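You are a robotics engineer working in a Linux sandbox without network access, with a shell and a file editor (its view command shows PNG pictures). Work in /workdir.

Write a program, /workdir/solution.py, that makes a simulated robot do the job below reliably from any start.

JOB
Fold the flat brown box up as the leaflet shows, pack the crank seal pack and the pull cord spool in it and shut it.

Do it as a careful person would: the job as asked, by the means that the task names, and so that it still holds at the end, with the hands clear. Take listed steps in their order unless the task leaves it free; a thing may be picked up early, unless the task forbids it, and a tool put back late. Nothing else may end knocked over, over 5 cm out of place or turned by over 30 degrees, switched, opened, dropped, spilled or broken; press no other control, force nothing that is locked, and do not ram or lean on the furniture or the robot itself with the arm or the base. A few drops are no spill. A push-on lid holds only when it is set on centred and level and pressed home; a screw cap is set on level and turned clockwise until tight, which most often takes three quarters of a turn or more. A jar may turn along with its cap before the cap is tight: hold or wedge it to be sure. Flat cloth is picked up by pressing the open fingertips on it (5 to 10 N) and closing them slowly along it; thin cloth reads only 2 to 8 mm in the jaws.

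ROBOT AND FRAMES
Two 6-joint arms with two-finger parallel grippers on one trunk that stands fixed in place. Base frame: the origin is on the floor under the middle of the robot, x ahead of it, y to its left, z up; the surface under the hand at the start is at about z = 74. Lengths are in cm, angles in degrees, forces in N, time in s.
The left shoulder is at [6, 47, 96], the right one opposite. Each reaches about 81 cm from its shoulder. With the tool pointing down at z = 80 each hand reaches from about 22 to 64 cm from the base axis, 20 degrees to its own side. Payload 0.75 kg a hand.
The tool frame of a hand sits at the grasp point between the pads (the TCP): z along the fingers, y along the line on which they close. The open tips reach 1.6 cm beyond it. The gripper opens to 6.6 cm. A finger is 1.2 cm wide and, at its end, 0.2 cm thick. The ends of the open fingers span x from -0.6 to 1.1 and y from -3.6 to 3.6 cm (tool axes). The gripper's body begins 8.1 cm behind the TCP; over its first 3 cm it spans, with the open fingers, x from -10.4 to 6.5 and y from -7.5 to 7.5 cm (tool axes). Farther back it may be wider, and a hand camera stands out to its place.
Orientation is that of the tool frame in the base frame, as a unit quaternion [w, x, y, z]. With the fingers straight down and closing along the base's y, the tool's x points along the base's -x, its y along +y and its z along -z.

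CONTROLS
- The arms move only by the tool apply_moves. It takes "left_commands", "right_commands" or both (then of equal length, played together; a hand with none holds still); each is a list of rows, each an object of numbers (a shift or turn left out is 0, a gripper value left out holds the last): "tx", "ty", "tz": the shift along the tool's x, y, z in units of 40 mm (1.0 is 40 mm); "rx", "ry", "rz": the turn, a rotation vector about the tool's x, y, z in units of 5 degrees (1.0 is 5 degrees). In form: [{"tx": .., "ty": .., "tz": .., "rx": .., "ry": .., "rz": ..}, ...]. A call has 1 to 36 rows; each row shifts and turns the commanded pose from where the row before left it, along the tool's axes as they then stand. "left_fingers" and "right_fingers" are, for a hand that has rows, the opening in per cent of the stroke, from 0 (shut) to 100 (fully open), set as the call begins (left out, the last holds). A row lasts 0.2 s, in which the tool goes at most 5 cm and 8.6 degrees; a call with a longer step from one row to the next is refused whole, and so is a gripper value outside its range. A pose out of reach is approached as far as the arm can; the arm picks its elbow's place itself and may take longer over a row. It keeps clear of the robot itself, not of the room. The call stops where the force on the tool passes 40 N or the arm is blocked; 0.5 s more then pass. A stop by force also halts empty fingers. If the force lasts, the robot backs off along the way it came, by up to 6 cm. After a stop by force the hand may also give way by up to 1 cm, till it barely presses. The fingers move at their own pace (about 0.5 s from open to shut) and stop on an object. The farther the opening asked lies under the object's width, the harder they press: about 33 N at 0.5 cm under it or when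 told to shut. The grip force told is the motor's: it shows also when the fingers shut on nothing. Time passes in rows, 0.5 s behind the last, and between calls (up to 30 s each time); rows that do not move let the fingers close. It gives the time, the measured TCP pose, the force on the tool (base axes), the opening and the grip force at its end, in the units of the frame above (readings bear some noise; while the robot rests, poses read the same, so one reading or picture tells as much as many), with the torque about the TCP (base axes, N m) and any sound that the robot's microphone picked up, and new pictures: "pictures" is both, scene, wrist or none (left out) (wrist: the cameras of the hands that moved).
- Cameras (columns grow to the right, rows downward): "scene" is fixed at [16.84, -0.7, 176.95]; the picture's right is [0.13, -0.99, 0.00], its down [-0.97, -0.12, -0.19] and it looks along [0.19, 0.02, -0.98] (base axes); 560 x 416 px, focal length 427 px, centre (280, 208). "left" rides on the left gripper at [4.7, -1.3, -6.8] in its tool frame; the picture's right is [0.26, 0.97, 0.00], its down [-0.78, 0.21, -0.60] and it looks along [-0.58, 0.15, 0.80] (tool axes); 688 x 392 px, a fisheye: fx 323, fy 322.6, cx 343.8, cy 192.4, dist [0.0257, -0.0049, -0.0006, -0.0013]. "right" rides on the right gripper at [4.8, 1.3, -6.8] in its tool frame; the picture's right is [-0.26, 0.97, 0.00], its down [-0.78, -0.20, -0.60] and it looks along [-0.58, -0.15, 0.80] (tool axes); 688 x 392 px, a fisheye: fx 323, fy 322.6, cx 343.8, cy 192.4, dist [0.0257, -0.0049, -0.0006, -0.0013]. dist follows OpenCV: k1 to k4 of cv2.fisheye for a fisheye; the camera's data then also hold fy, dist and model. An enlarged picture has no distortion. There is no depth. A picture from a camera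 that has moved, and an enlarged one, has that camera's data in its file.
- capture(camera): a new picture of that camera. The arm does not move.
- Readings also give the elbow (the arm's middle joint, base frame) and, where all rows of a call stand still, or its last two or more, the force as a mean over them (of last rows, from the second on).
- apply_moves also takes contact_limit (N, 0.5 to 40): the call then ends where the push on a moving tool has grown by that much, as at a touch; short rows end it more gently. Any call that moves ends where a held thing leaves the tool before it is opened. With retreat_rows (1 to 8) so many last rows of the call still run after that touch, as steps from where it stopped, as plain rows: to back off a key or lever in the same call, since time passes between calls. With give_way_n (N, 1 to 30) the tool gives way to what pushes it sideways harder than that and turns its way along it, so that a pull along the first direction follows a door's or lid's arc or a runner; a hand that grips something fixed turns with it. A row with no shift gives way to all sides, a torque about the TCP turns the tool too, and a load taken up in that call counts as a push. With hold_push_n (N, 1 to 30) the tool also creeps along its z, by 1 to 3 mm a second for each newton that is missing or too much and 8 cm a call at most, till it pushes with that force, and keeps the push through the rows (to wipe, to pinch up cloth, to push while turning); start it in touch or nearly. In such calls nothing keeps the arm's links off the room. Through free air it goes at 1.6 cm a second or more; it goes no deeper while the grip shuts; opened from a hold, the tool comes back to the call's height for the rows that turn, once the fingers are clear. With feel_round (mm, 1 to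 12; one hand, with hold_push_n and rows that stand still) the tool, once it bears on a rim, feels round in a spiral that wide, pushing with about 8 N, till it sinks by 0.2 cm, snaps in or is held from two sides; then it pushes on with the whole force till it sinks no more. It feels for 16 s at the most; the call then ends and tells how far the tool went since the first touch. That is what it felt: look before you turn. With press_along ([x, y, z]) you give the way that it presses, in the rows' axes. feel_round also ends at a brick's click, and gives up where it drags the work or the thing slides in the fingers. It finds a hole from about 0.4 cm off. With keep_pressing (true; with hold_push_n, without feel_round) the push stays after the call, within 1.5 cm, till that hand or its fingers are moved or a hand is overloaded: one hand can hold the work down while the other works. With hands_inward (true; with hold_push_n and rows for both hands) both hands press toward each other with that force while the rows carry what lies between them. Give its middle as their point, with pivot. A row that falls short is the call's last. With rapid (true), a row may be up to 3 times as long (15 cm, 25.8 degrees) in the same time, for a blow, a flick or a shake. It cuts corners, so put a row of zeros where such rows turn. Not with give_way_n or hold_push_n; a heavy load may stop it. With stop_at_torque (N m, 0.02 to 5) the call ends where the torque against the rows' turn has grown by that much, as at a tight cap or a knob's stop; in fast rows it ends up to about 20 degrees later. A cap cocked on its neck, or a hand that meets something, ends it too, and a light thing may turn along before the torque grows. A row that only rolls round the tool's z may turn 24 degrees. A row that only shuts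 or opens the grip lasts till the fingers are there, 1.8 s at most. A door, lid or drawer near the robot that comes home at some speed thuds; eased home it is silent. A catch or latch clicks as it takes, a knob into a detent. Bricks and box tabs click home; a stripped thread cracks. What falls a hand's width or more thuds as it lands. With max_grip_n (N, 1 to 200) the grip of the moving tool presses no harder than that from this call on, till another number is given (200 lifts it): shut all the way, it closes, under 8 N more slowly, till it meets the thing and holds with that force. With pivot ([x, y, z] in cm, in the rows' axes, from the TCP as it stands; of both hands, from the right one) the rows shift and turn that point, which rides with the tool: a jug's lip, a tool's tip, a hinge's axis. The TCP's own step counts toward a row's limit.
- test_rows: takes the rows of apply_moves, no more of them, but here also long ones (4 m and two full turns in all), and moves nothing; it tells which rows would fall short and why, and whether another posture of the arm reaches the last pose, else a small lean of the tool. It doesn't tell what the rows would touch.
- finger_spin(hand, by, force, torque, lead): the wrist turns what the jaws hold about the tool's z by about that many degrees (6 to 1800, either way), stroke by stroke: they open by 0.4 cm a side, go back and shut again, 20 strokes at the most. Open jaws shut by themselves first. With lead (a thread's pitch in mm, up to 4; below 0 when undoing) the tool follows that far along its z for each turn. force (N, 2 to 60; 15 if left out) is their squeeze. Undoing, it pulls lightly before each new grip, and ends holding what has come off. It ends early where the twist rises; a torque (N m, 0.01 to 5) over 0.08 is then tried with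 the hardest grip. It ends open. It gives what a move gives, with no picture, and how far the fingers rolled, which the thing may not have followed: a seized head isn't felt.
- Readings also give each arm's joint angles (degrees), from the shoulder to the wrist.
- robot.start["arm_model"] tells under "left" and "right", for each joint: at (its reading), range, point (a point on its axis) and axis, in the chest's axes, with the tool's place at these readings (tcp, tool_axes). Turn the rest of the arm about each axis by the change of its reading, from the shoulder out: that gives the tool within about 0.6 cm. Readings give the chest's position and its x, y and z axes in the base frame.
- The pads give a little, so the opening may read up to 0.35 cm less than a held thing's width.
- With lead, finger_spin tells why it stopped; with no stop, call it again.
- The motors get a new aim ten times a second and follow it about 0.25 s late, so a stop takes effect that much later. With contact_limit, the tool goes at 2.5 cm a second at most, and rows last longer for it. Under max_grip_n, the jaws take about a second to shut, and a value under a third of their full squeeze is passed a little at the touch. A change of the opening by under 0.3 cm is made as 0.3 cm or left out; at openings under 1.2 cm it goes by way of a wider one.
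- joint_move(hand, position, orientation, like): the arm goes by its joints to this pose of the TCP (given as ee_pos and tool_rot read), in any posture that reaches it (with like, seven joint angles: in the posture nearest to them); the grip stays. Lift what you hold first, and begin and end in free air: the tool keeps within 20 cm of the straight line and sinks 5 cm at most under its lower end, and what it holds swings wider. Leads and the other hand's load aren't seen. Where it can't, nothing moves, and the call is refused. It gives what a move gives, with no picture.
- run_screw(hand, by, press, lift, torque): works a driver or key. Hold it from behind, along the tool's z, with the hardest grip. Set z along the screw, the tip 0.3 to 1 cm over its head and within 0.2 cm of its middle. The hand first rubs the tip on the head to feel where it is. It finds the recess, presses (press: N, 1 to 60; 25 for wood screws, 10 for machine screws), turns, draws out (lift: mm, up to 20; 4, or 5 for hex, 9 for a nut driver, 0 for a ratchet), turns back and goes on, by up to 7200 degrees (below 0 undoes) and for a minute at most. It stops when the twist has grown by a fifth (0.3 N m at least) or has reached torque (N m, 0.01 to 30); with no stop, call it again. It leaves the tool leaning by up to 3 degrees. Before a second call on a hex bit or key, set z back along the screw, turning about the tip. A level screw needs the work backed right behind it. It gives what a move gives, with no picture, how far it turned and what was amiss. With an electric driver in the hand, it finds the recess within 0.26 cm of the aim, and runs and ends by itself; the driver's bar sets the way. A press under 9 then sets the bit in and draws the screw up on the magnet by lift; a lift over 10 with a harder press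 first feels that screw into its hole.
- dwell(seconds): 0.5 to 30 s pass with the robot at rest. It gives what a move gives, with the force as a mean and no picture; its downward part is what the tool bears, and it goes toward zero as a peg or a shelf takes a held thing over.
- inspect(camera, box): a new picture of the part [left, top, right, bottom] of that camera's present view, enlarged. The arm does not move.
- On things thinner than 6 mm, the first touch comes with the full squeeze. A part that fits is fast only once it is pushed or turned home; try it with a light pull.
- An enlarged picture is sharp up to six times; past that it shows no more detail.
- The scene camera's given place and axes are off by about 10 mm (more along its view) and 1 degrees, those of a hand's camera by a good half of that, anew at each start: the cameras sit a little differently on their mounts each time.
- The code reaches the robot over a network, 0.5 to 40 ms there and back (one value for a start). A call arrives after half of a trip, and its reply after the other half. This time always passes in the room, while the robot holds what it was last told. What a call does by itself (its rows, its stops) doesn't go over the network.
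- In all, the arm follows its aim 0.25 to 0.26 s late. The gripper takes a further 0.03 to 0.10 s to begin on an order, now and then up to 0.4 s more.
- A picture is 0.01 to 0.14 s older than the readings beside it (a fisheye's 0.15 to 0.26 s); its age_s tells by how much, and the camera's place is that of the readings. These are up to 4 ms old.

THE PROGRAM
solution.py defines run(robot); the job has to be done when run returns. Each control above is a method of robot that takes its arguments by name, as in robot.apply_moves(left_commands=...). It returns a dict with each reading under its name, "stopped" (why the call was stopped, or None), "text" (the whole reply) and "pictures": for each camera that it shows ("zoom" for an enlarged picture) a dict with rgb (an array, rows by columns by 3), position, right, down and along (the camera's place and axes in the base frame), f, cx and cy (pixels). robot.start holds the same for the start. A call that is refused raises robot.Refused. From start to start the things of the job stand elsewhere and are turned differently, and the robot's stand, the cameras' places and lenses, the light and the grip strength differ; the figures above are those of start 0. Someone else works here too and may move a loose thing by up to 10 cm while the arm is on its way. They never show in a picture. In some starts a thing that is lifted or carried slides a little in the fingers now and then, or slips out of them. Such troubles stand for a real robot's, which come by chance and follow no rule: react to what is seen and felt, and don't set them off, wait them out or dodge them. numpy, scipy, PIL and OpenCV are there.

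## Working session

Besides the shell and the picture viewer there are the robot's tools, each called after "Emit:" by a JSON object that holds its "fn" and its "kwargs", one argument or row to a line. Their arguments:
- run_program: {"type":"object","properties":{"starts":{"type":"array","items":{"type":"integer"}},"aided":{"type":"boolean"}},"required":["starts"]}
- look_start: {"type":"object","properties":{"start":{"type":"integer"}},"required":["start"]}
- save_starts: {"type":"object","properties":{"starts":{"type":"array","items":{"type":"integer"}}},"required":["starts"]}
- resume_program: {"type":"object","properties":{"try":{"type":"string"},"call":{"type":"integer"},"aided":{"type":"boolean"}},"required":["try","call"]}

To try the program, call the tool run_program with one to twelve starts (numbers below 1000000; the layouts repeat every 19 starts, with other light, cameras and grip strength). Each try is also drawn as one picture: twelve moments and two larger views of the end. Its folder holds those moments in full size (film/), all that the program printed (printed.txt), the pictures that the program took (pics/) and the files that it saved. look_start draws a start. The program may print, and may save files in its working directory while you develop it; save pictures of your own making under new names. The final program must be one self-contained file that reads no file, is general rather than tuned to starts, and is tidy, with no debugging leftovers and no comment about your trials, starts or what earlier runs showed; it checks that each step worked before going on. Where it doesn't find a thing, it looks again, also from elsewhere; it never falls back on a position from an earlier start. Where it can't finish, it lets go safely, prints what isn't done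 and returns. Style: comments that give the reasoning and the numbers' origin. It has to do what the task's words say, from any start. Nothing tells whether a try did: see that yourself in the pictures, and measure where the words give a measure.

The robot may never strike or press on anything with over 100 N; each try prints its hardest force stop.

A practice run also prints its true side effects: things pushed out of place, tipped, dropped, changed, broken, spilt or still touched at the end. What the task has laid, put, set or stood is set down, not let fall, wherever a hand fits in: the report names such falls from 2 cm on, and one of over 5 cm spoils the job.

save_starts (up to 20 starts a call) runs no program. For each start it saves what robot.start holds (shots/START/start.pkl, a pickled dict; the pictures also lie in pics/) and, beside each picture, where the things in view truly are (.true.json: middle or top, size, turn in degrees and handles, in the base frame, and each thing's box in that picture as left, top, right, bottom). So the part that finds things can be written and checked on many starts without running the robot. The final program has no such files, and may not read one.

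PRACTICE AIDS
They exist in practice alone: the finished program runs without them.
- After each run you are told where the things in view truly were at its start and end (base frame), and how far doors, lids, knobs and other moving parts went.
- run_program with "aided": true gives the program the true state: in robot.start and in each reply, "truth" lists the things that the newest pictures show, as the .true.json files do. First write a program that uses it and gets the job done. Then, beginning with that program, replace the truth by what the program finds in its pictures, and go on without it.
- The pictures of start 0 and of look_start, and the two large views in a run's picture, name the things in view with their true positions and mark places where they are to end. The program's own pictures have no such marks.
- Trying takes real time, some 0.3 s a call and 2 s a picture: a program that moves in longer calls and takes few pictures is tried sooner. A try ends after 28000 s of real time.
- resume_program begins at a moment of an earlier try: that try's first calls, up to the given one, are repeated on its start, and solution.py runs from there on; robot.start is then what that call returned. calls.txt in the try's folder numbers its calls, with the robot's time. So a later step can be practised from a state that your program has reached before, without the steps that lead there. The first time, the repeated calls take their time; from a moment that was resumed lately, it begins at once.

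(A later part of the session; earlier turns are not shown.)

Emit:
{"fn": "run_program", "kwargs": {
  "starts": [0,2,3,6,10,14],
  "aided": true
}}

```text
start 0: the program ran to its end; ended at 714 s after 437 calls; force stops 3, the hardest at 40 N; side effects: none; picture: runs/052_start0/film.png
truly, at the start (base frame, cm): flat brown box middle [31.1, 10.9, 74.1], turned -3.0 degrees; crank seal pack middle [32.3, -23.6, 74.9], turned -144.0 degrees; flat brown box inside top [31.1, 11.1, 74.3], turned -3.0 degrees; pull cord spool middle [52.4, -24.4, 75.0], turned -159.0 degrees; flat brown box inner wall middle [30.2, -6.1, 74.1], turned to -0.0 degrees (shut 90.0, open 0.0); flat brown box back wall middle [31.7, 21.5, 74.1], turned to -0.0 degrees (shut 90.0, open 0.0); flat brown box wall top middle [30.4, -2.9, 74.1], turned to -0.0 degrees (shut 90.0, open 0.0); flat brown box right side middle [42.7, 10.3, 74.1], turned to -0.0 degrees (shut 90.0, open 0.0); flat brown box right back ear middle [43.2, 20.5, 74.1], turned to 0.0 degrees (shut 90.0, open 0.0); flat brown box front wall middle [30.6, 0.3, 74.1], turned to -0.0 degrees (shut 90.0, open 0.0); flat brown box left side middle [19.6, 11.5, 74.1], turned to -0.0 degrees (shut 90.0, open 0.0); flat brown box left back ear middle [20.1, 21.7, 74.1], turned to 0.0 degrees (shut 90.0, open 0.0); flat brown box right front ear middle [42.1, 0.0, 74.1], turned to -0.0 degrees (shut 90.0, open 0.0); flat brown box lid middle [32.2, 31.5, 74.1], turned to 0.0 degrees (shut 90.0, open 0.0); flat brown box left front ear middle [19.0, 1.2, 74.1], turned to -0.0 degrees (shut 90.0, open 0.0); flat brown box right lid wing middle [42.6, 31.3, 74.1], turned to 0.0 degrees (shut 90.0, open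 0.0)
truly, at the end (base frame, cm): flat brown box middle [39.6, 1.1, 74.1], turned 6.0 degrees; crank seal pack middle [32.3, -23.6, 74.9], turned -144.0 degrees; flat brown box inside top [39.6, 1.3, 74.3], turned 6.0 degrees; pull cord spool middle [52.4, -24.4, 75.0], turned -159.0 degrees; flat brown box lid flap middle [36.7, 31.2, 74.2], turned to 0.0 degrees (shut 90.0, open 0.0); flat brown box left lid wing middle [27.2, 21.0, 74.2], turned to 0.2 degrees (shut 90.0, open 0.0); flat brown box lid middle [37.6, 21.7, 74.2], turned to -0.0 degrees (shut 90.0, open 0.0); flat brown box inner wall middle [40.6, -8.6, 81.5], turned to 20.4 degrees (shut 90.0, open 0.0); flat brown box wall top middle [40.8, -10.2, 78.8], turned to 54.9 degrees (shut 90.0, open 0.0); flat brown box right lid wing middle [47.9, 23.0, 74.2], turned to 0.2 degrees (shut 90.0, open 0.0); flat brown box left back ear middle [33.2, 7.9, 77.1], turned to 88.3 degrees (shut 90.0, open 0.0); flat brown box back wall middle [38.6, 11.7, 74.2], turned to 0.0 degrees (shut 90.0, open 0.0); flat brown box left front ear middle [34.7, -6.7, 77.1], turned to 89.4 degrees (shut 90.0, open 0.0); flat brown box front wall middle [40.6, -8.4, 76.3], turned to 48.3 degrees (shut 90.0, open 0.0); flat brown box right back ear middle [44.6, 9.2, 77.0], turned to 86.6 degrees (shut 90.0, open 0.0)
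truly, parts that move: flat brown box inner wall turns from 90 (shut) to 0 (open) degrees: -0 at the start, -0 to 44.8 on the way, 20.4 at the end; flat brown box back wall turns from 90 (shut) to 0 (open) degrees: -0 at the start, -3 to 0.3 on the way, 0 at the end; flat brown box wall top turns from 90 (shut) to 0 (open) degrees: -0 at the start, -0.6 to 96.9 on the way, 54.9 at the end; flat brown box right side turns from 90 (shut) to 0 (open) degrees: -0 at the start, -0 to 158.6 on the way, 90.2 at the end; flat brown box right back ear turns from 90 (shut) to 0 (open) degrees: 0 at the start, -69.8 to 151.7 on the way, 86.6 at the end; flat brown box front wall turns from 90 (shut) to 0 (open) degrees: -0 at the start, -1 to 89.2 on the way, 48.3 at the end; flat brown box left side turns from 90 (shut) to 0 (open) degrees: -0 at the start, -0 to 157 on the way, 89.9 at the end; flat brown box left back ear turns from 90 (shut) to 0 (open) degrees: 0 at the start, -65 to 155.7 on the way, 88.3 at the end
Trouble: the right hand was stopped (stopped in row 3 (right hand): the held thing left the tool; the commanded pose is now the measured one)
Trouble: the right hand was stopped (stopped in row 30 (right hand): the force on the tool passed its limit at 40 N (the readings are from after the stop); the commanded pose is now the measured one)
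Trouble: the right hand was stopped (stopped in row 30 (right hand): the force on the tool passed its limit at 40 N (the readings are from after the stop); the commanded pose is now the measured one)
Trouble: the right hand was stopped (stopped in row 30 (right hand): the force on the tool passed its limit at 40 N (the readings are from after the stop); the commanded pose is now the measured one)
Trouble: failed to roll the front wall over the ears
Not done: roll the front wall over the ears; lift the lid's edge; stand the back wall up; turn up the far wing; fold in the far wing; turn up the near wing; fold in the near wing; fold in the lid's flap; pack the crank seal pack; pack the pull cord spool; shut the lid

start 2: the program ran to its end; ended at 801 s after 446 calls; force stops 0; side effects: none; picture: runs/052_start2/film.png
truly, at the start (base frame, cm): flat brown box middle [44.1, 25.6, 74.1], turned 21.0 degrees; crank seal pack middle [28.1, -4.4, 74.9], turned 32.0 degrees; flat brown box inside top [44.1, 25.7, 74.3], turned 21.0 degrees; pull cord spool middle [52.5, -3.3, 75.0], turned 89.0 degrees; flat brown box left back ear middle [29.7, 31.0, 74.1], turned to 0.0 degrees (shut 90.0, open 0.0); flat brown box left side middle [33.4, 21.4, 74.1], turned to -0.0 degrees (shut 90.0, open 0.0); flat brown box back wall middle [40.3, 35.4, 74.1], turned to -0.0 degrees (shut 90.0, open 0.0); flat brown box left lid wing middle [26.9, 41.3, 74.1], turned to 0.0 degrees (shut 90.0, open 0.0); flat brown box lid middle [36.7, 44.8, 74.1], turned to 0.0 degrees (shut 90.0, open 0.0); flat brown box left front ear middle [37.1, 11.8, 74.1], turned to -0.0 degrees (shut 90.0, open 0.0); flat brown box front wall middle [48.0, 15.7, 74.1],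 turned to -0.0 degrees (shut 90.0, open 0.0); flat brown box right back ear middle [51.2, 39.3, 74.1], turned to 0.0 degrees (shut 90.0, open 0.0); flat brown box right side middle [54.9, 29.7, 74.1], turned to -0.0 degrees (shut 90.0, open 0.0); flat brown box wall top middle [49.1, 12.7, 74.1], turned to -0.0 degrees (shut 90.0, open 0.0); flat brown box right lid wing middle [46.3, 48.9, 74.1], turned to 0.0 degrees (shut 90.0, open 0.0); flat brown box inner wall middle [50.3, 9.7, 74.1], turned to -0.0 degrees (shut 90.0, open 0.0)
truly, at the end (base frame, cm): flat brown box middle [39.1, -1.9, 74.2], turned -22.0 degrees; crank seal pack middle [58.1, -21.9, 74.9], turned 59.0 degrees; flat brown box inside top [39.2, -1.8, 74.3], turned -22.0 degrees; pull cord spool middle [26.0, -23.1, 75.0], turned 149.0 degrees; flat brown box left lid wing middle [37.5, 21.4, 74.2], turned to 0.2 degrees (shut 90.0, open 0.0); flat brown box inner wall middle [32.6, -17.6, 74.2], turned to 0.0 degrees (shut 90.0, open 0.0); flat brown box wall top middle [33.9, -14.7, 74.2], turned to 0.0 degrees (shut 90.0, open 0.0); flat brown box right front ear middle [44.7, -14.9, 77.1], turned to -28.7 degrees (shut 90.0, open 0.0); flat brown box lid flap middle [50.7, 26.0, 74.2], turned to 0.0 degrees (shut 90.0, open 0.0); flat brown box left back ear middle [32.4, 12.0, 74.2], turned to 0.3 degrees (shut 90.0, open 0.0); flat brown box front wall middle [35.1, -11.7, 74.2], turned to 0.1 degrees (shut 90.0, open 0.0); flat brown box lid middle [47.0, 17.2, 74.1], turned to 0.0 degrees (shut 90.0, open 0.0); flat brown box left front ear middle [24.5, -7.0, 74.2], turned to 0.0 degrees (shut 90.0, open 0.0)
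truly, parts that move: flat brown box left back ear turns from 90 (shut) to 0 (open) degrees: 0 at the start, 0 to 0.3 on the way, 0.3 at the end; flat brown box left side turns from 90 (shut) to 0 (open) degrees: -0 at the start, -0 to 0.4 on the way, 0.4 at the end; flat brown box back wall turns from 90 (shut) to 0 (open) degrees: -0 at the start, -0.1 to 0.1 on the way, -0.1 at the end; flat brown box left lid wing turns from 90 (shut) to 0 (open) degrees: 0 at the start, 0 to 0.2 on the way, 0.2 at the end; flat brown box lid turns from 90 (shut) to 0 (open) degrees: 0 at the start, -0.1 to 0 on the way, 0 at the end; flat brown box left front ear turns from 90 (shut) to 0 (open) degrees: -0 at the start, -0 to -0 on the way, 0 at the end; flat brown box front wall turns from 90 (shut) to 0 (open) degrees: -0 at the start, -0 to 0.1 on the way, 0.1 at the end; flat brown box right back ear turns from 90 (shut) to 0 (open) degrees: 0 at the start, -60.3 to 0.2 on the way, -28.6 at the end
Trouble: the box does not stay where it is seen
Trouble: the box does not stay where it is seen
Trouble: the box does not stay where it is seen
Trouble: the box does not stay where it is seen
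Trouble: the box does not stay where it is seen
Trouble: the box does not stay where it is seen
Trouble: the box does not stay where it is seen
Trouble: failed to lift the near side
Not done: lift the near side; fold up the near side; fold in the far front ear; fold in the near front ear; fold in the far back ear; fold in the near back ear; lift the front wall's edge; stand the front wall up; roll the front wall over the ears; lift the lid's edge; stand the back wall up; turn up the far wing; fold in the far wing; turn up the near wing; fold in the near wing; fold in the lid's flap; pack the crank seal pack; pack the pull cord spool; shut the lid

start 3: the program ran to its end; ended at 671 s after 387 calls; force stops 3, the hardest at 41 N; side effects: none; picture: runs/052_start3/film.png
truly, at the start (base frame, cm): flat brown box middle [30.8, 4.0, 74.1], turned 22.0 degrees; crank seal pack middle [26.7, -27.8, 74.9], turned 113.0 degrees; flat brown box inside top [30.7, 4.2, 74.3], turned 22.0 degrees; pull cord spool middle [47.9, -21.7, 75.0], turned 159.0 degrees; flat brown box right side middle [41.5, 8.4, 74.1], turned to -0.0 degrees (shut 90.0, open 0.0); flat brown box back wall middle [26.8, 13.8, 74.1], turned to -0.0 degrees (shut 90.0, open 0.0); flat brown box right back ear middle [37.6, 17.9, 74.1], turned to 0.0 degrees (shut 90.0, open 0.0); flat brown box front wall middle [34.8, -5.7, 74.1], turned to -0.0 degrees (shut 90.0, open 0.0); flat brown box right front ear middle [45.4, -1.0, 74.1], turned to -0.0 degrees (shut 90.0, open 0.0); flat brown box inner wall middle [37.3, -11.7, 74.1], turned to -0.0 degrees (shut 90.0, open 0.0); flat brown box wall top middle [36.1, -8.7, 74.1], turned to -0.0 degrees (shut 90.0, open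 0.0); flat brown box left side middle [20.1, -0.4, 74.1], turned to -0.0 degrees (shut 90.0, open 0.0); flat brown box left back ear middle [16.2, 9.1, 74.1], turned to 0.0 degrees (shut 90.0, open 0.0); flat brown box lid middle [23.0, 23.1, 74.1], turned to -0.0 degrees (shut 90.0, open 0.0); flat brown box left front ear middle [24.0, -9.8, 74.1], turned to -0.0 degrees (shut 90.0, open 0.0); flat brown box right lid wing middle [32.4, 27.4, 74.1], turned to 0.0 degrees (shut 90.0, open 0.0)
truly, at the end (base frame, cm): flat brown box middle [34.4, 3.6, 74.2], turned -7.0 degrees; crank seal pack middle [26.7, -27.8, 74.9], turned 113.0 degrees; flat brown box inside top [34.5, 3.8, 74.3], turned -7.0 degrees; pull cord spool middle [51.0, -25.6, 75.0], turned 159.0 degrees; flat brown box lid flap middle [38.2, 33.6, 74.2], turned to 0.0 degrees (shut 90.0, open 0.0); flat brown box left lid wing middle [26.7, 25.7, 74.2], turned to 0.2 degrees (shut 90.0, open 0.0); flat brown box lid middle [37.0, 24.1, 74.1], turned to 0.0 degrees (shut 90.0, open 0.0); flat brown box left back ear middle [29.7, 11.7, 77.1], turned to 88.5 degrees (shut 90.0, open 0.0); flat brown box right lid wing middle [47.4, 23.1, 74.2], turned to 0.2 degrees (shut 90.0, open 0.0); flat brown box back wall middle [35.7, 14.1, 74.2], turned to -0.0 degrees (shut 90.0, open 0.0); flat brown box inner wall middle [33.3, -5.6, 81.2], turned to 30.8 degrees (shut 90.0, open 0.0); flat brown box wall top middle [33.0, -7.7, 78.9], turned to 55.1 degrees (shut 90.0, open 0.0); flat brown box right back ear middle [41.1, 10.2, 77.2], turned to 88.5 degrees (shut 90.0, open 0.0); flat brown box front wall middle [33.2, -5.9, 76.4], turned to 49.1 degrees (shut 90.0, open 0.0); flat brown box left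 side middle [25.8, 4.7, 77.1], turned to 89.8 degrees (shut 90.0, open 0.0)
truly, parts that move: flat brown box right side turns from 90 (shut) to 0 (open) degrees: -0 at the start, -0 to 154.7 on the way, 87.8 at the end; flat brown box back wall turns from 90 (shut) to 0 (open) degrees: -0 at the start, -2.3 to 0.4 on the way, -0 at the end; flat brown box right back ear turns from 90 (shut) to 0 (open) degrees: 0 at the start, -57.2 to 154.2 on the way, 88.5 at the end; flat brown box front wall turns from 90 (shut) to 0 (open) degrees: -0 at the start, -0 to 89.7 on the way, 49.1 at the end; flat brown box right front ear turns from 90 (shut) to 0 (open) degrees: -0 at the start, -57.3 to 152.6 on the way, 87.5 at the end; flat brown box inner wall turns from 90 (shut) to 0 (open) degrees: -0 at the start, -0 to 63.2 on the way, 30.8 at the end; flat brown box wall top turns from 90 (shut) to 0 (open) degrees: -0 at the start, -0.6 to 97.1 on the way, 55.1 at the end; flat brown box left side turns from 90 (shut) to 0 (open) degrees: -0 at the start, -0 to 154.2 on the way, 89.8 at the end
Trouble: the right hand was stopped (stopped in row 3 (right hand): the held thing left the tool; the commanded pose is now the measured one)
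Trouble: the right hand was stopped (stopped in row 31 (right hand): the force on the tool passed its limit at 40 N (the readings are from after the stop); the commanded pose is now the measured one)
Trouble: the right hand was stopped (stopped in row 30 (right hand): the force on the tool passed its limit at 41 N (the readings are from after the stop); the commanded pose is now the measured one)
Trouble: the right hand was stopped (stopped in row 30 (right hand): the force on the tool passed its limit at 40 N (the readings are from after the stop); the commanded pose is now the measured one)
Trouble: failed to roll the front wall over the ears
Not done: roll the front wall over the ears; lift the lid's edge; stand the back wall up; turn up the far wing; fold in the far wing; turn up the near wing; fold in the near wing; fold in the lid's flap; pack the crank seal pack; pack the pull cord spool; shut the lid

start 6: the program ran to its end; ended at 627 s after 365 calls; force stops 3, the hardest at 40 N; side effects: none; picture: runs/052_start6/film.png
truly, at the start (base frame, cm): flat brown box middle [28.7, 2.8, 74.1], turned -16.0 degrees; crank seal pack middle [52.1, -11.7, 74.9], turned 59.0 degrees; flat brown box inside top [28.7, 2.9, 74.3], turned -16.0 degrees; pull cord spool middle [45.9, -24.3, 75.0], turned 31.0 degrees; flat brown box back wall middle [31.6, 12.9, 74.1], turned to -0.0 degrees (shut 90.0, open 0.0); flat brown box left back ear middle [20.5, 15.8, 74.1], turned to 0.0 degrees (shut 90.0, open 0.0); flat brown box left side middle [17.6, 6.0, 74.1], turned to -0.0 degrees (shut 90.0, open 0.0); flat brown box right back ear middle [42.6, 9.4, 74.1], turned to 0.0 degrees (shut 90.0, open 0.0); flat brown box inner wall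 middle [23.9, -13.6, 74.1], turned to -0.0 degrees (shut 90.0, open 0.0); flat brown box right side middle [39.8, -0.5, 74.1], turned to -0.0 degrees (shut 90.0, open 0.0); flat brown box lid middle [34.5, 22.6, 74.1], turned to 0.0 degrees (shut 90.0, open 0.0); flat brown box front wall middle [25.7, -7.4, 74.1], turned to -0.0 degrees (shut 90.0, open 0.0); flat brown box right front ear middle [36.9, -10.3, 74.1], turned to -0.0 degrees (shut 90.0, open 0.0); flat brown box wall top middle [24.8, -10.5, 74.1], turned to -0.0 degrees (shut 90.0, open 0.0); flat brown box left lid wing middle [24.6, 25.8, 74.1], turned to 0.0 degrees (shut 90.0, open 0.0); flat brown box left front ear middle [14.7, -3.9, 74.1], turned to -0.0 degrees (shut 90.0, open 0.0)
truly, at the end (base frame, cm): flat brown box middle [35.6, 7.7, 74.1], turned 8.0 degrees; crank seal pack middle [52.1, -11.7, 74.9], turned 59.0 degrees; flat brown box inside top [35.6, 7.9, 74.3], turned 8.0 degrees; pull cord spool middle [45.9, -24.3, 75.0], turned 31.0 degrees; flat brown box lid flap middle [31.4, 37.6, 74.2], turned to 0.0 degrees (shut 90.0, open 0.0); flat brown box lid middle [32.8, 28.2, 74.2], turned to -0.0 degrees (shut 90.0, open 0.0); flat brown box left lid wing middle [22.4, 27.1, 74.2], turned to 0.2 degrees (shut 90.0, open 0.0); flat brown box right lid wing middle [43.0, 30.0, 74.2], turned to 0.2 degrees (shut 90.0, open 0.0); flat brown box left back ear middle [28.9, 14.3, 77.1], turned to 88.3 degrees (shut 90.0, open 0.0); flat brown box right back ear middle [40.3, 15.9, 77.1], turned to 88.2 degrees (shut 90.0, open 0.0); flat brown box back wall middle [34.2, 18.2, 74.2], turned to 0.0 degrees (shut 90.0, open 0.0); leaflet middle [59.5, 25.7, 87.3], turned -87.0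 degrees; flat brown box left side middle [27.1, 6.5, 77.1], turned to 89.9 degrees (shut 90.0, open 0.0); flat brown box inner wall middle [36.9, -1.5, 81.3], turned to 25.0 degrees (shut 90.0, open 0.0); flat brown box right side middle [44.3, 9.0, 77.1], turned to 88.5 degrees (shut 90.0, open 0.0); flat brown box wall top middle [37.2, -3.5, 78.9], turned to 57.5 degrees (shut 90.0, open 0.0)
truly, parts that move: flat brown box back wall turns from 90 (shut) to 0 (open) degrees: -0 at the start, -2.3 to 0.4 on the way, 0 at the end; flat brown box left back ear turns from 90 (shut) to 0 (open) degrees: 0 at the start, -59.4 to 155 on the way, 88.3 at the end; flat brown box left side turns from 90 (shut) to 0 (open) degrees: -0 at the start, -0 to 155.3 on the way, 89.9 at the end; flat brown box right back ear turns from 90 (shut) to 0 (open) degrees: 0 at the start, -65.8 to 153.9 on the way, 88.2 at the end; flat brown box inner wall turns from 90 (shut) to 0 (open) degrees: -0 at the start, -0 to 62.2 on the way, 25 at the end; flat brown box right side turns from 90 (shut) to 0 (open) degrees: -0 at the start, -0 to 157.3 on the way, 88.5 at the end; flat brown box lid turns from 90 (shut) to 0 (open) degrees: 0 at the start, -0.4 to 1.7 on the way, -0 at the end; flat brown box front wall turns from 90 (shut) to 0 (open) degrees: -0 at the start, -1.5 to 89.1 on the way, 49.1 at the end
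Trouble: the right hand was stopped (stopped in row 3 (right hand): the held thing left the tool; the commanded pose is now the measured one)
Trouble: the right hand was stopped (stopped in row 31 (right hand): the force on the tool passed its limit at 40 N (the readings are from after the stop); the commanded pose is now the measured one)
Trouble: the right hand was stopped (stopped in row 27 (right hand): the force on the tool passed its limit at 40 N (the readings are from after the stop); the commanded pose is now the measured one)
Trouble: the right hand was stopped (stopped in row 27 (right hand): the force on the tool passed its limit at 40 N (the readings are from after the stop); the commanded pose is now the measured one)
Trouble: failed to roll the front wall over the ears
Not done: roll the front wall over the ears; lift the lid's edge; stand the back wall up; turn up the far wing; fold in the far wing; turn up the near wing; fold in the near wing; fold in the lid's flap; pack the crank seal pack; pack the pull cord spool; shut the lid

start 10: the program ran to its end; ended at 846 s after 583 calls; force stops 2, the hardest at 42 N; side effects: none; picture: runs/052_start10/film.png
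truly, at the start (base frame, cm): flat brown box middle [47.7, 7.9, 74.1], turned -23.0 degrees; crank seal pack middle [43.1, -22.4, 74.9], turned 102.0 degrees; flat brown box inside top [47.7, 8.1, 74.3], turned -23.0 degrees; pull cord spool middle [54.1, -19.8, 75.0], turned 163.0 degrees; flat brown box inner wall middle [40.9, -7.7, 74.1], turned to -0.0 degrees (shut 90.0, open 0.0); flat brown box wall top middle [42.2, -4.7, 74.1], turned to -0.0 degrees (shut 90.0, open 0.0); flat brown box front wall middle [43.5, -1.8, 74.1], turned to -0.0 degrees (shut 90.0, open 0.0); flat brown box left front ear middle [33.0, 3.1, 74.1], turned to -0.0 degrees (shut 90.0, open 0.0); flat brown box left side middle [37.1, 12.5, 74.1], turned to -0.0 degrees (shut 90.0, open 0.0); flat brown box right front ear middle [54.2, -6.1, 74.1], turned to -0.0 degrees (shut 90.0, open 0.0); flat brown box left back ear middle [41.1, 21.9, 74.1], turned to 0.0 degrees (shut 90.0, open 0.0); flat brown box back wall middle [51.9, 17.7, 74.1], turned to -0.0 degrees (shut 90.0, open 0.0); flat brown box right side middle [58.3, 3.4, 74.1], turned to -0.0 degrees (shut 90.0, open 0.0); flat brown box left lid wing middle [46.4, 31.3, 74.1], turned to 0.0 degrees (shut 90.0, open 0.0)
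truly, at the end (base frame, cm): flat brown box middle [39.5, -3.6, 74.1], turned 1.0 degrees; crank seal pack middle [43.1, -22.4, 74.9], turned 102.0 degrees; flat brown box inside top [39.5, -3.4, 74.3], turned 1.0 degrees; pull cord spool middle [54.1, -19.8, 75.0], turned 163.0 degrees; flat brown box inner wall middle [39.7, -12.8, 81.3], turned to 29.7 degrees (shut 90.0, open 0.0); flat brown box wall top middle [39.7, -14.9, 78.9], turned to 55.3 degrees (shut 90.0, open 0.0); flat brown box left lid wing middle [28.6, 17.2, 74.2], turned to 0.1 degrees (shut 90.0, open 0.0); flat brown box left front ear middle [33.9, -11.1, 77.1], turned to 87.6 degrees (shut 90.0, open 0.0); flat brown box front wall middle [39.7, -13.1, 76.4], turned to 49.1 degrees (shut 90.0, open 0.0); flat brown box left back ear middle [33.6, 3.7, 77.1], turned to 88.3 degrees (shut 90.0, open 0.0); flat brown box right front ear middle [45.3, -10.8, 77.1], turned to 88.1 degrees (shut 90.0, open 0.0); flat brown box lid flap middle [38.8, 26.6, 74.2], turned to 0.0 degrees (shut 90.0, open 0.0); flat brown box lid middle [39.0, 17.1, 74.2], turned to -0.0 degrees (shut 90.0, open 0.0); flat brown box left side middle [30.8, -3.7, 77.1], turned to 89.5 degrees (shut 90.0, open 0.0)
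truly, parts that move: flat brown box inner wall turns from 90 (shut) to 0 (open) degrees: -0 at the start, -0 to 59.7 on the way, 29.7 at the end; flat brown box wall top turns from 90 (shut) to 0 (open) degrees: -0 at the start, -0.6 to 97.2 on the way, 55.3 at the end; flat brown box front wall turns from 90 (shut) to 0 (open) degrees: -0 at the start, -0.4 to 89.6 on the way, 49.1 at the end; flat brown box left front ear turns from 90 (shut) to 0 (open) degrees: -0 at the start, -57 to 152.6 on the way, 87.6 at the end; flat brown box left side turns from 90 (shut) to 0 (open) degrees: -0 at the start, -0 to 154.5 on the way, 89.5 at the end; flat brown box right front ear turns from 90 (shut) to 0 (open) degrees: -0 at the start, -65.2 to 153.7 on the way, 88.1 at the end; flat brown box left back ear turns from 90 (shut) to 0 (open) degrees: 0 at the start, -57 to 155.8 on the way, 88.3 at the end; flat brown box back wall turns from 90 (shut) to 0 (open) degrees: -0 at the start, -0.3 to 0.7 on the way, 0 at the end
Trouble: no place found for the box from which to roll the front wall over the ears
Trouble: the right hand was stopped (stopped in row 3 (right hand): the held thing left the tool; the commanded pose is now the measured one)
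Trouble: the right hand was stopped (stopped in row 30 (right hand): the force on the tool passed its limit at 41 N (the readings are from after the stop); the commanded pose is now the measured one)
Trouble: the right hand was stopped (stopped in row 29 (right hand): the force on the tool passed its limit at 42 N (the readings are from after the stop); the commanded pose is now the measured one)
Trouble: failed to roll the front wall over the ears
Not done: roll the front wall over the ears; lift the lid's edge; stand the back wall up; turn up the far wing; fold in the far wing; turn up the near wing; fold in the near wing; fold in the lid's flap; pack the crank seal pack; pack the pull cord spool; shut the lid

start 14: the program ran to its end; ended at 1062 s after 605 calls; force stops 0; side effects: none; picture: runs/052_start14/film.png
truly, at the start (base frame, cm): flat brown box middle [26.8, 15.3, 74.1], turned 3.0 degrees; crank seal pack middle [44.5, -11.4, 74.9], turned 90.0 degrees; flat brown box inside top [26.8, 15.5, 74.3], turned 3.0 degrees; pull cord spool middle [51.0, 2.1, 75.0], turned 105.0 degrees; flat brown box right back ear middle [37.9, 26.1, 74.1], turned to 0.0 degrees (shut 90.0, open 0.0); flat brown box right lid wing middle [36.2, 36.8, 74.1], turned to 0.0 degrees (shut 90.0, open 0.0); flat brown box back wall middle [26.3, 25.9, 74.1], turned to -0.0 degrees (shut 90.0, open 0.0); flat brown box right side middle [38.3, 15.9, 74.1], turned to -0.0 degrees (shut 90.0, open 0.0); flat brown box inner wall middle [27.6, -1.7, 74.1], turned to -0.0 degrees (shut 90.0, open 0.0); flat brown box lid middle [25.9, 35.9, 74.1], turned to 0.0 degrees (shut 90.0, open 0.0); flat brown box wall top middle [27.4, 1.5, 74.1], turned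 to -0.0 degrees (shut 90.0, open 0.0); leaflet middle [62.8, 30.6, 87.3], turned -77.0 degrees; flat brown box right front ear middle [38.8, 5.6, 74.1], turned to -0.0 degrees (shut 90.0, open 0.0); flat brown box front wall middle [27.3, 4.8, 74.1], turned to -0.0 degrees (shut 90.0, open 0.0); flat brown box lid flap middle [25.4, 45.5, 74.1], turned to 0.0 degrees (shut 90.0, open 0.0); flat brown box left back ear middle [14.8, 25.1, 74.1], turned to 0.0 degrees (shut 90.0, open 0.0)
truly, at the end (base frame, cm): flat brown box middle [35.2, -4.9, 74.1], turned -10.0 degrees; flat brown box wall top middle [34.0, -12.1, 80.0], turned to 80.1 degrees (shut 90.0, open 0.0); flat brown box left side middle [26.7, -3.4, 77.1], turned to 90.0 degrees (shut 90.0, open 0.0); flat brown box front wall middle [33.9, -12.4, 77.1], turned to 89.6 degrees (shut 90.0, open 0.0); flat brown box left lid wing middle [27.3, -3.1, 77.4], turned to 93.4 degrees (shut 90.0, open 0.0); flat brown box inner wall middle [34.1, -11.8, 77.2], turned to 99.0 degrees (shut 90.0, open 0.0); flat brown box lid middle [35.3, -4.2, 79.6], turned to 94.7 degrees (shut 90.0, open 0.0); leaflet middle [62.8, 30.6, 87.3], turned -77.0 degrees; flat brown box left back ear middle [30.8, 3.3, 77.0], turned to 89.5 degrees (shut 90.0, open 0.0)
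truly, parts that move: flat brown box right back ear turns from 90 (shut) to 0 (open) degrees: 0 at the start, -64.1 to 153.8 on the way, 89.5 at the end; flat brown box right lid wing turns from 90 (shut) to 0 (open) degrees: 0 at the start, 0 to 163.4 on the way, 93.3 at the end; flat brown box back wall turns from 90 (shut) to 0 (open) degrees: -0 at the start, -2.1 to 90.4 on the way, 88 at the end; flat brown box right side turns from 90 (shut) to 0 (open) degrees: -0 at the start, -0 to 156.8 on the way, 89.9 at the end; flat brown box inner wall turns from 90 (shut) to 0 (open) degrees: -0 at the start, -0 to 110.9 on the way, 99 at the end; flat brown box lid turns from 90 (shut) to 0 (open) degrees: 0 at the start, -5.3 to 94.7 on the way, 94.7 at the end; flat brown box wall top turns from 90 (shut) to 0 (open) degrees: -0 at the start, -0.6 to 97.3 on the way, 80.1 at the end; flat brown box right front ear turns from 90 (shut) to 0 (open) degrees: -0 at the start, -64.1 to 152.5 on the way, 89.6 at the end
The box is folded, packed and shut.
```

View /workdir/runs/052_start14/film.png

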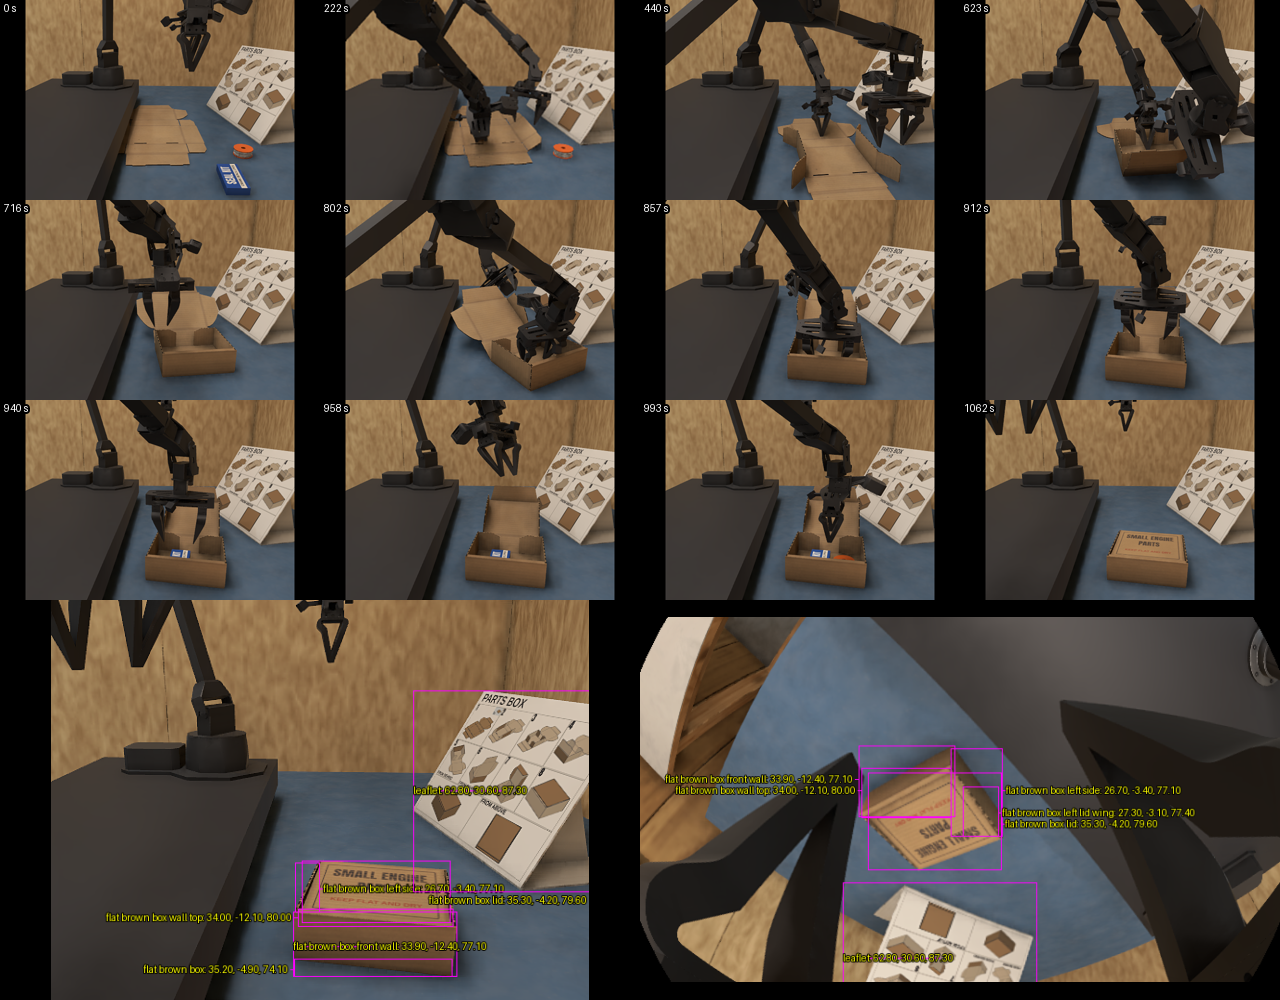

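```bash
cd /workdir; grep -A28 "STEP roll" runs/052_start0/log.txt | cut -c1-260; echo; grep -A24 "STEP roll" runs/052_start14/log.txt | cut -c1-220
```

```text
STEP roll the front wall over the ears call 336 t568 cpu71 {'inner': 3, 'top': 15, 'side+': 86, 'be+': 87, 'front': 46, 'side-': 87, 'be-': 88, 'fe+': 88, 'fe-': 90}
PLAN 1.44 [39.5 -2.   0. ] () [inf]
SLIDE [41.53  6.36  7.84] -> [39.5 -2.   0. ] [39.5 -2.   0. ] 14 ('left', array([-9.32,  1.59,  6.46])) []
#337 t572 n12 L[0.02 4.26 8.8 ] e[-0.13 -0.15  0.04] F[-2  0 -5] o0.0 front=45 box[41.6  6.6  8. ]
#338 t576 n17 L[-9.74  2.   10.44] e[-0.01 -0.09  0.32] F[ 1 -3  2] o3.0
SEEN #341 S+L s0 fit289 mis1.7 [41.4   6.44  7.79] d[-0.2  -0.16 -0.21] top 9.6~2.0(14.7) inner 9.8~2.0(3.3) side- 83.9~0.4(86.9) cpu72
#342 t579 n4 L[-9.15  2.    4.87] e[-0.    0.    0.18] F[ 0 -3  3] o3.0
#343 t580 n3 L[-9.15  2.    4.87] e[ 0.04 -0.01  0.07] F[-2  1  8] o0.2 side-=84
#344 t584 n13 L[-11.82  -4.88   4.87] e[0.29 0.32 0.03] F[-2 11  2] o0.2 be+=87 front=57 box[40.  -1.2  2. ]
#345 t585 n3 L[-9.15  2.    4.87] e[-0.05  0.2  -0.1 ] F[-3  7  1] o3.0 front=55 box[40.  -0.9  2. ]
#346 t586 n4 L[-9.74  2.   10.44] e[-0.09  0.07 -0.09] F[ 1 -2 -4] o3.0
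SEEN #349 S+L s0 fit232 mis5.9 [39.81 -1.12  1.84] d[-0.19 -0.22 -0.16] front 45.5~0.5(55.1) top 9.5~1.9(14.7) inner 9.8~2.0(3.3) cpu73
PLAN 0.26 [39.81 -1.12  1.84] () [0.]
WAY 0 right 0.0
#350 t592 n15 L[0.  4.5 9. ] e[-0.08 -0.09  0.1 ] F[ 6 -5 -2] o0.0
SEEN #353 S+L s0 fit210 mis5.7 [39.81 -1.08  1.95] d[-0.19 -0.18 -0.05] front 45.5~0.5(55.1) top 9.5~1.9(14.7) inner 9.8~2.0(3.3) cpu74
#354 t594 n4 L[0.  4.5 1.5] e[-0.12  0.14 -0.11] F[-6  4  3] o0.0
#355 t597 n10 L[0.  4.5 0.3] e[0.   0.13 0.02] F[ 7 -9 22] o0.0
#356 t599 n7 R[ -0.   -22.75   7.24] e[0.11 0.27 0.05] F[ 0 -1  1] o6.6 front=46
SEEN #359 S+R s0 fit305 mis0.5 [39.78 -1.02  1.91] d[-0.32 -0.12 -0.09] top 9.3~1.9(14.7) inner 9.7~2.0(3.3) cpu74
#360 t602 n4 R[  0.   -18.99   4.42] e[-0.04  0.01  0.09] F[-5 -2  2] o6.6
#361 t609 n31 R[ 0.   -5.43  5.05] e[-0.15  0.01 -0.25] F[-4 -3  5] o6.6 inner=15 top=74 side+=87 front=89 side-=86 fe+=92 fe-=95
#362 t610 n4 R[ 0.   -5.41  4.05] e[-0.14 -0.04 -0.1 ] F[-6 -4  3] o5.7 top=90 side+=89 side-=90
#363 t612 n3 R[ 0.   -5.71  3.32] e[ 0.05 -0.11  0.12] F[-2 -3  5] o4.9 inner=25 top=97 fe+=90 fe-=90
#364 t613 n3 R[ 0.   -6.2   2.54] e[0.16 0.03 0.15] F[0 0 2] o3.7 inner=45 stopped in row 3 (right hand): the held thing left the tool; the commanded pose is now the measured one
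TROUBLE the right hand was stopped (stopped in row 3 (right hand): the held thing left the tool; the commanded pose is now the measured one)
#365 t614 n1 L[0.02 4.44 0.3 ] e[-0.05  0.19  0.01] F[ 6 -7 16] o0.0 R[ 0.16 -6.17  2.69] e[0.02 0.16 0.09] F[-5 -5  0] o3.7 inner=42
#366 t615 n2 R[ 0.16 -6.17  2.69] e[0.14 0.29 0.14] F[1 3 0] o6.5 inner=34 top=93
#367 t616 n4 R[ 0.14 -6.19  6.69] e[0.16 0.17 0.17] F[-1 -1 -4] o6.5 inner=20 top=56 front=61 fe+=88

STEP roll the front wall over the ears call 329 t623 cpu89 {'be+': 88, 'side+': 86, 'inner': 1, 'top': 10, 'fe+': 88, 'front': 48, 'be-': 88, 'fe-': 89, 'side-': 87}
PLAN 2.04 [36.44 -1.01  7.66] () [0.]
WAY 0 right 0.0
#330 t625 n5 R[ -0.   -22.4    7.68] e[-0.12 -0.07  0.05] F[ 2 -1  2] o6.6
SEEN #333 S+R s0 fit220 mis0.0 [36.44 -1.09  7.58] d[-0.06 -0.29 -0.42] cpu89
#334 t628 n4 R[ -0.   -18.78   4.69] e[-0.18  0.11 -0.01] F[-5 -2  2] o6.6
#335 t635 n31 R[-0.   -5.43  5.05] e[-0.18 -0.09 -0.27] F[-5 -4  4] o6.6 side+=88 inner=13 top=76 fe+=91 front=88 side-=88
#336 t636 n4 R[-0.   -5.41  4.05] e[-0.11 -0.1  -0.17] F[-7 -4  4] o5.7 side+=90 top=95 side-=90
#337 t637 n3 R[-0.   -5.71  3.32] e[ 0.06 -0.17  0.07] F[-7 -4  4] o4.8 inner=27 top=97 fe+=90
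#338 t638 n3 R[-0.   -6.2   2.54] e[ 0.23 -0.14  0.11] F[-8 -4  5] o3.7 inner=48
#339 t640 n3 R[-0.   -6.79  2.08] e[0.21 0.   0.21] F[-7 -2  4] o2.5 inner=63
#340 t643 n14 R[-0.   -7.33  2.7 ] e[ 0.22  0.08 -0.16] F[ 5  5 -9] o0.8 inner=111 top=69 front=90
#341 t644 n4 R[-0.   -7.33  2.7 ] e[ 0.17  0.09 -0.07] F[  4   6 -10] o0.8
#342 t645 n3 R[-0.   -7.33  2.5 ] e[ 0.17  0.05 -0.04] F[ 4  5 11] o0.8 inner=107 top=73
#343 t646 n3 R[-0.   -7.33  2.3 ] e[0.19 0.05 0.06] F[ 3  5 16] o0.9 inner=100 top=80 heard: click, click
#344 t648 n3 R[-0.   -7.33  2.1 ] e[0.13 0.06 0.11] F[ 1  3 16] o0.9
#345 t649 n2 R[-0.   -7.33  1.8 ] e[0.13 0.05 0.12] F[ 4  4 16] o0.9
#346 t650 n3 R[ 0.13 -7.28  1.92] e[0.09 0.02 0.16] F[-3 -1 -6] o0.9
#347 t652 n3 R[ 0.13 -7.28  1.92] e[0.3  0.04 0.21] F[ 0  1 -4] o3.0
#348 t653 n5 R[-0.   -7.33  9.  ] e[ 0.25 -0.1   0.04] F[-1  0 -4] o3.0
SEEN #351 S+R s0 fit229 mis0.0 [36.45 -1.02  7.78] d[-0.05 -0.22 -0.22] cpu90
RESULT roll the front wall over the ears True 2

STEP lift the lid's edge call 351 t654 cpu90 {'be+': 88, 'side+': 90, 'inner': 99, 'top': 80, 'fe+': 90, 'front': 90, 'be-': 88, 'fe-': 90, 'side-': 90}
PLAN 2.04 [36.45 -1.02  7.78] () [0.   0.29  inf  inf]
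```

```bash
cd /workdir && grep -A22 "STEP lift the near side" runs/052_start2/log.txt | cut -c1-230; echo ...; grep -E "^(STEP|RESULT|TROUBLE|SLIDE|CARRY|ASTRAY|SPOT)" runs/052_start2/log.txt | cut -c1-170 | head -40; sed -n '/def rows/,/def astray/p' src/b_arm.py | head -90
```

```text
STEP lift the near side call 143 t305 cpu64 {'be+': -29, 'side+': 90, 'fe+': -29}
PLAN 3.27 [39.5 -8.  15. ] () [inf inf inf inf inf inf inf inf inf inf inf inf inf inf inf inf]
SLIDE [35.91 14.07 14.12] -> [39.5 -8.  15. ] [39.5 -8.  15. ] 33 ('left', array([8.62, 2.98, 6.23])) ['pull cord spool']
#144 t310 n13 R[-3.54 -3.01  8.76] e[-0.09  0.03 -0.17] F[-1 -1 -4] o0.0 box[35.6 13.8 14. ]
CARRY pull cord spool right -30 [ 52.67  -3.11 240.  ] [ 26.5 -23.5 300. ]
#145 t313 n13 L[-0.63 22.75 32.4 ] e[ 0.15 -0.16 -0.19] F[ 4 -4  2] o6.6
#146 t317 n18 R[ 11.37 -21.47   8.25] e[-0.24 -0.07 -0.02] F[ 8  5 -3] o6.6
SPOT #149 spool S+R (array([  52.92,   -3.11, -167.35]), 1.01) [52.5 -3.3 89. ]
#150 t320 n5 R[ 12.31 -20.81   3.05] e[-0.22 -0.13  0.09] F[-1 -1  2] o6.6
#151 t322 n6 R[ 12.31 -20.81   0.7 ] e[-0.12  0.06  0.11] F[-9 -4  2] o6.6
#152 t323 n6 R[ 12.31 -20.81   0.7 ] e[0.07 0.15 0.22] F[-4 -3  2] o5.0
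#153 t330 n29 R[-18.3  -34.13   3.95] e[0.01 0.45 0.11] F[ 5  3 -5] o5.1
SEEN #155 S s0 fit243 mis0.0 [35.92 14.05 14.1 ] d[0.32 0.25 0.1 ] cpu65
#156 t332 n2 R[-18.28 -34.12   2.05] e[-0.17  0.42  0.09] F[-2  0  1] o5.1
#157 t333 n5 R[-18.28 -34.12   0.6 ] e[0.13 0.56 0.46] F[-7 -4 16] o5.1
#158 t335 n3 R[-18.28 -34.12   0.6 ] e[0.07 0.57 0.48] F[-1  1  1] o6.6
#159 t337 n8 R[-18.01 -35.08   8.25] e[-0.29  0.38 -0.1 ] F[ 0  1 -4] o6.6
SPOT #162 spool S+R (array([ 26.54, -23.05, 151.21]), 1.08) [ 26.  -23.1 149. ]
PLAN 2.96 [ 39.5  -2.  -22.5] () [inf inf inf inf inf inf inf inf inf inf inf inf inf inf inf inf]
SLIDE [35.92 14.05 14.1 ] -> [ 39.5  -2.  -22.5] [ 39.5  -2.  -22.5] 31 ('left', array([0.09, 1.91, 1.95])) []
#163 t355 n9 L[-0.  2.  9.] e[0.21 0.15 0.08] F[ 0 -1  3] o6.6
SEEN #166 S+L s0 fit313 mis1.1 [35.8  13.86 14.08] d[0.2  0.06 0.08] cpu79
#167 t358 n4 L[-0.   2.   1.5] e[0.17 0.06 0.03] F[ 0 -2  2] o6.6
...
ASTRAY right
SPOT #43  pack S (array([  28.62,   -4.09, -148.46]), 0.77) [28.1 -4.4 32. ]
SPOT #43 spool S (array([  52.67,   -3.11, -167.35]), 1.11) [52.5 -3.3 89. ]
STEP lift the far side call 43 t112 cpu32 {}
CARRY crank seal pack right 15 [28.62 -4.09 31.54] [ 59. -21.  60.]
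SPOT #47  pack S+R (array([  28.5 ,   -4.13, -147.05]), 0.8) [28.1 -4.4 32. ]
SPOT #60  pack S+R (array([ 58.55, -21.85,  60.  ]), 0.79) [ 58.1 -21.9  59. ]
SLIDE [44.34 25.7  21.5 ] -> [36.5 14.   7.5] [36.5 14.   7.5] 23 ('left', array([0.09, 1.91, 1.95])) []
SLIDE [38.33 16.41 14.07] -> [36.5 14.   7.5] [36.5 14.   7.5] 7 ('left', array([0.09, 1.91, 1.95])) []
RESULT lift the far side True 11.6
RESULT lift the far side True 33.3
STEP fold up the far side call 124 t269 cpu61 {'side+': 33}
RESULT fold up the far side True 90.2
STEP lift the near side call 143 t305 cpu64 {'be+': -29, 'side+': 90, 'fe+': -29}
SLIDE [35.91 14.07 14.12] -> [39.5 -8.  15. ] [39.5 -8.  15. ] 33 ('left', array([8.62, 2.98, 6.23])) ['pull cord spool']
CARRY pull cord spool right -30 [ 52.67  -3.11 240.  ] [ 26.5 -23.5 300. ]
SPOT #149 spool S+R (array([  52.92,   -3.11, -167.35]), 1.01) [52.5 -3.3 89. ]
SPOT #162 spool S+R (array([ 26.54, -23.05, 151.21]), 1.08) [ 26.  -23.1 149. ]
SLIDE [35.92 14.05 14.1 ] -> [ 39.5  -2.  -22.5] [ 39.5  -2.  -22.5] 31 ('left', array([0.09, 1.91, 1.95])) []
SLIDE [39.82 -0.16  7.09] -> [ 39.5  -2.  -22.5] [ 39.5  -2.  -22.5] 16 ('right', array([ 8.63, -2.98,  6.23])) []
TROUBLE the box does not stay where it is seen
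TROUBLE the box does not stay where it is seen
TROUBLE the box does not stay where it is seen
TROUBLE the box does not stay where it is seen
TROUBLE the box does not stay where it is seen
TROUBLE the box does not stay where it is seen
TROUBLE the box does not stay where it is seen
TROUBLE failed to lift the near side
    def rows(self, path):
        """apply_moves rows for a list of (motor angles, push), aimed ahead by the joints' lag."""
        out = []
        p, R = self.command
        for q, push in path:
            pushed = q + self.yielding(q, push) if push.any() else q
            self.heading = np.clip(self.heading + (pushed - self.pushed) / 0.1, -1, 1)
            self.goal, self.push, self.pushed, self.aim = q, push, pushed, pushed - self.expected_lag(q)
            p1, R1 = self.fk(self.aim)
            shift, turn = R.T @ (p1 - p), rotvec(R.T @ R1)
            # A row may go 5 cm and 8.6 degrees; the rest is made up in the next one.
            k = min(1, 4.9 / max(norm(shift), 1e-9), 8.4 / max(norm(turn), 1e-9))
            shift, turn = k * shift, k * turn
            values = np.r_[shift / 4, turn / 5]
            out.append({key: float(v) for key, v in zip(("tx", "ty", "tz", "rx", "ry", "rz"), values)})
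            p, R = p + R @ shift, R @ rot(turn)
        self.command = p, R
        return out

    def straight(self, q, pose, speed, turn=7.0):
        """Motor angles, one a row, from q to a true pose; the fingertips go in a straight line."""
        p0, R0 = self.true_pose(q)
        t0, t1 = p0 + R0 @ TIP, pose[0] + pose[1] @ TIP
        d = rotvec(R0.T @ pose[1])
        n = max(1, int(np.ceil(max(norm(t1 - t0) / speed, norm(d) / turn) - 1e-3)))
        path = []
        for i in range(1, n + 1):
            R = R0 @ rot(d * i / n)
            q = self.motor_angles((t0 + (t1 - t0) * i / n - R @ TIP, R), q)
            if q is None:
                raise Trouble(f"the {self.name} hand cannot reach {np.round(pose[0], 1)}")
            path.append(q)
        return path

    def sweep(self, q0, q1, speed=4.0, turn=7.5):
        """Motor angles, one a row, that go evenly in every joint from q0 to q1."""
        poses = [self.fk(q0 + (q1 - q0) * t) for t in np.linspace(0, 1, 7)]
        pace = max(max(norm(a[0] - b[0]) / speed, norm(rotvec(a[1].T @ b[1])) / turn)
                   for a, b in zip(poses, poses[1:]))
        n = max(1, int(np.ceil(6 * pace)))
        return [(q0 + (q1 - q0) * i / n, np.zeros(3)) for i in range(1, n + 1)]
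```

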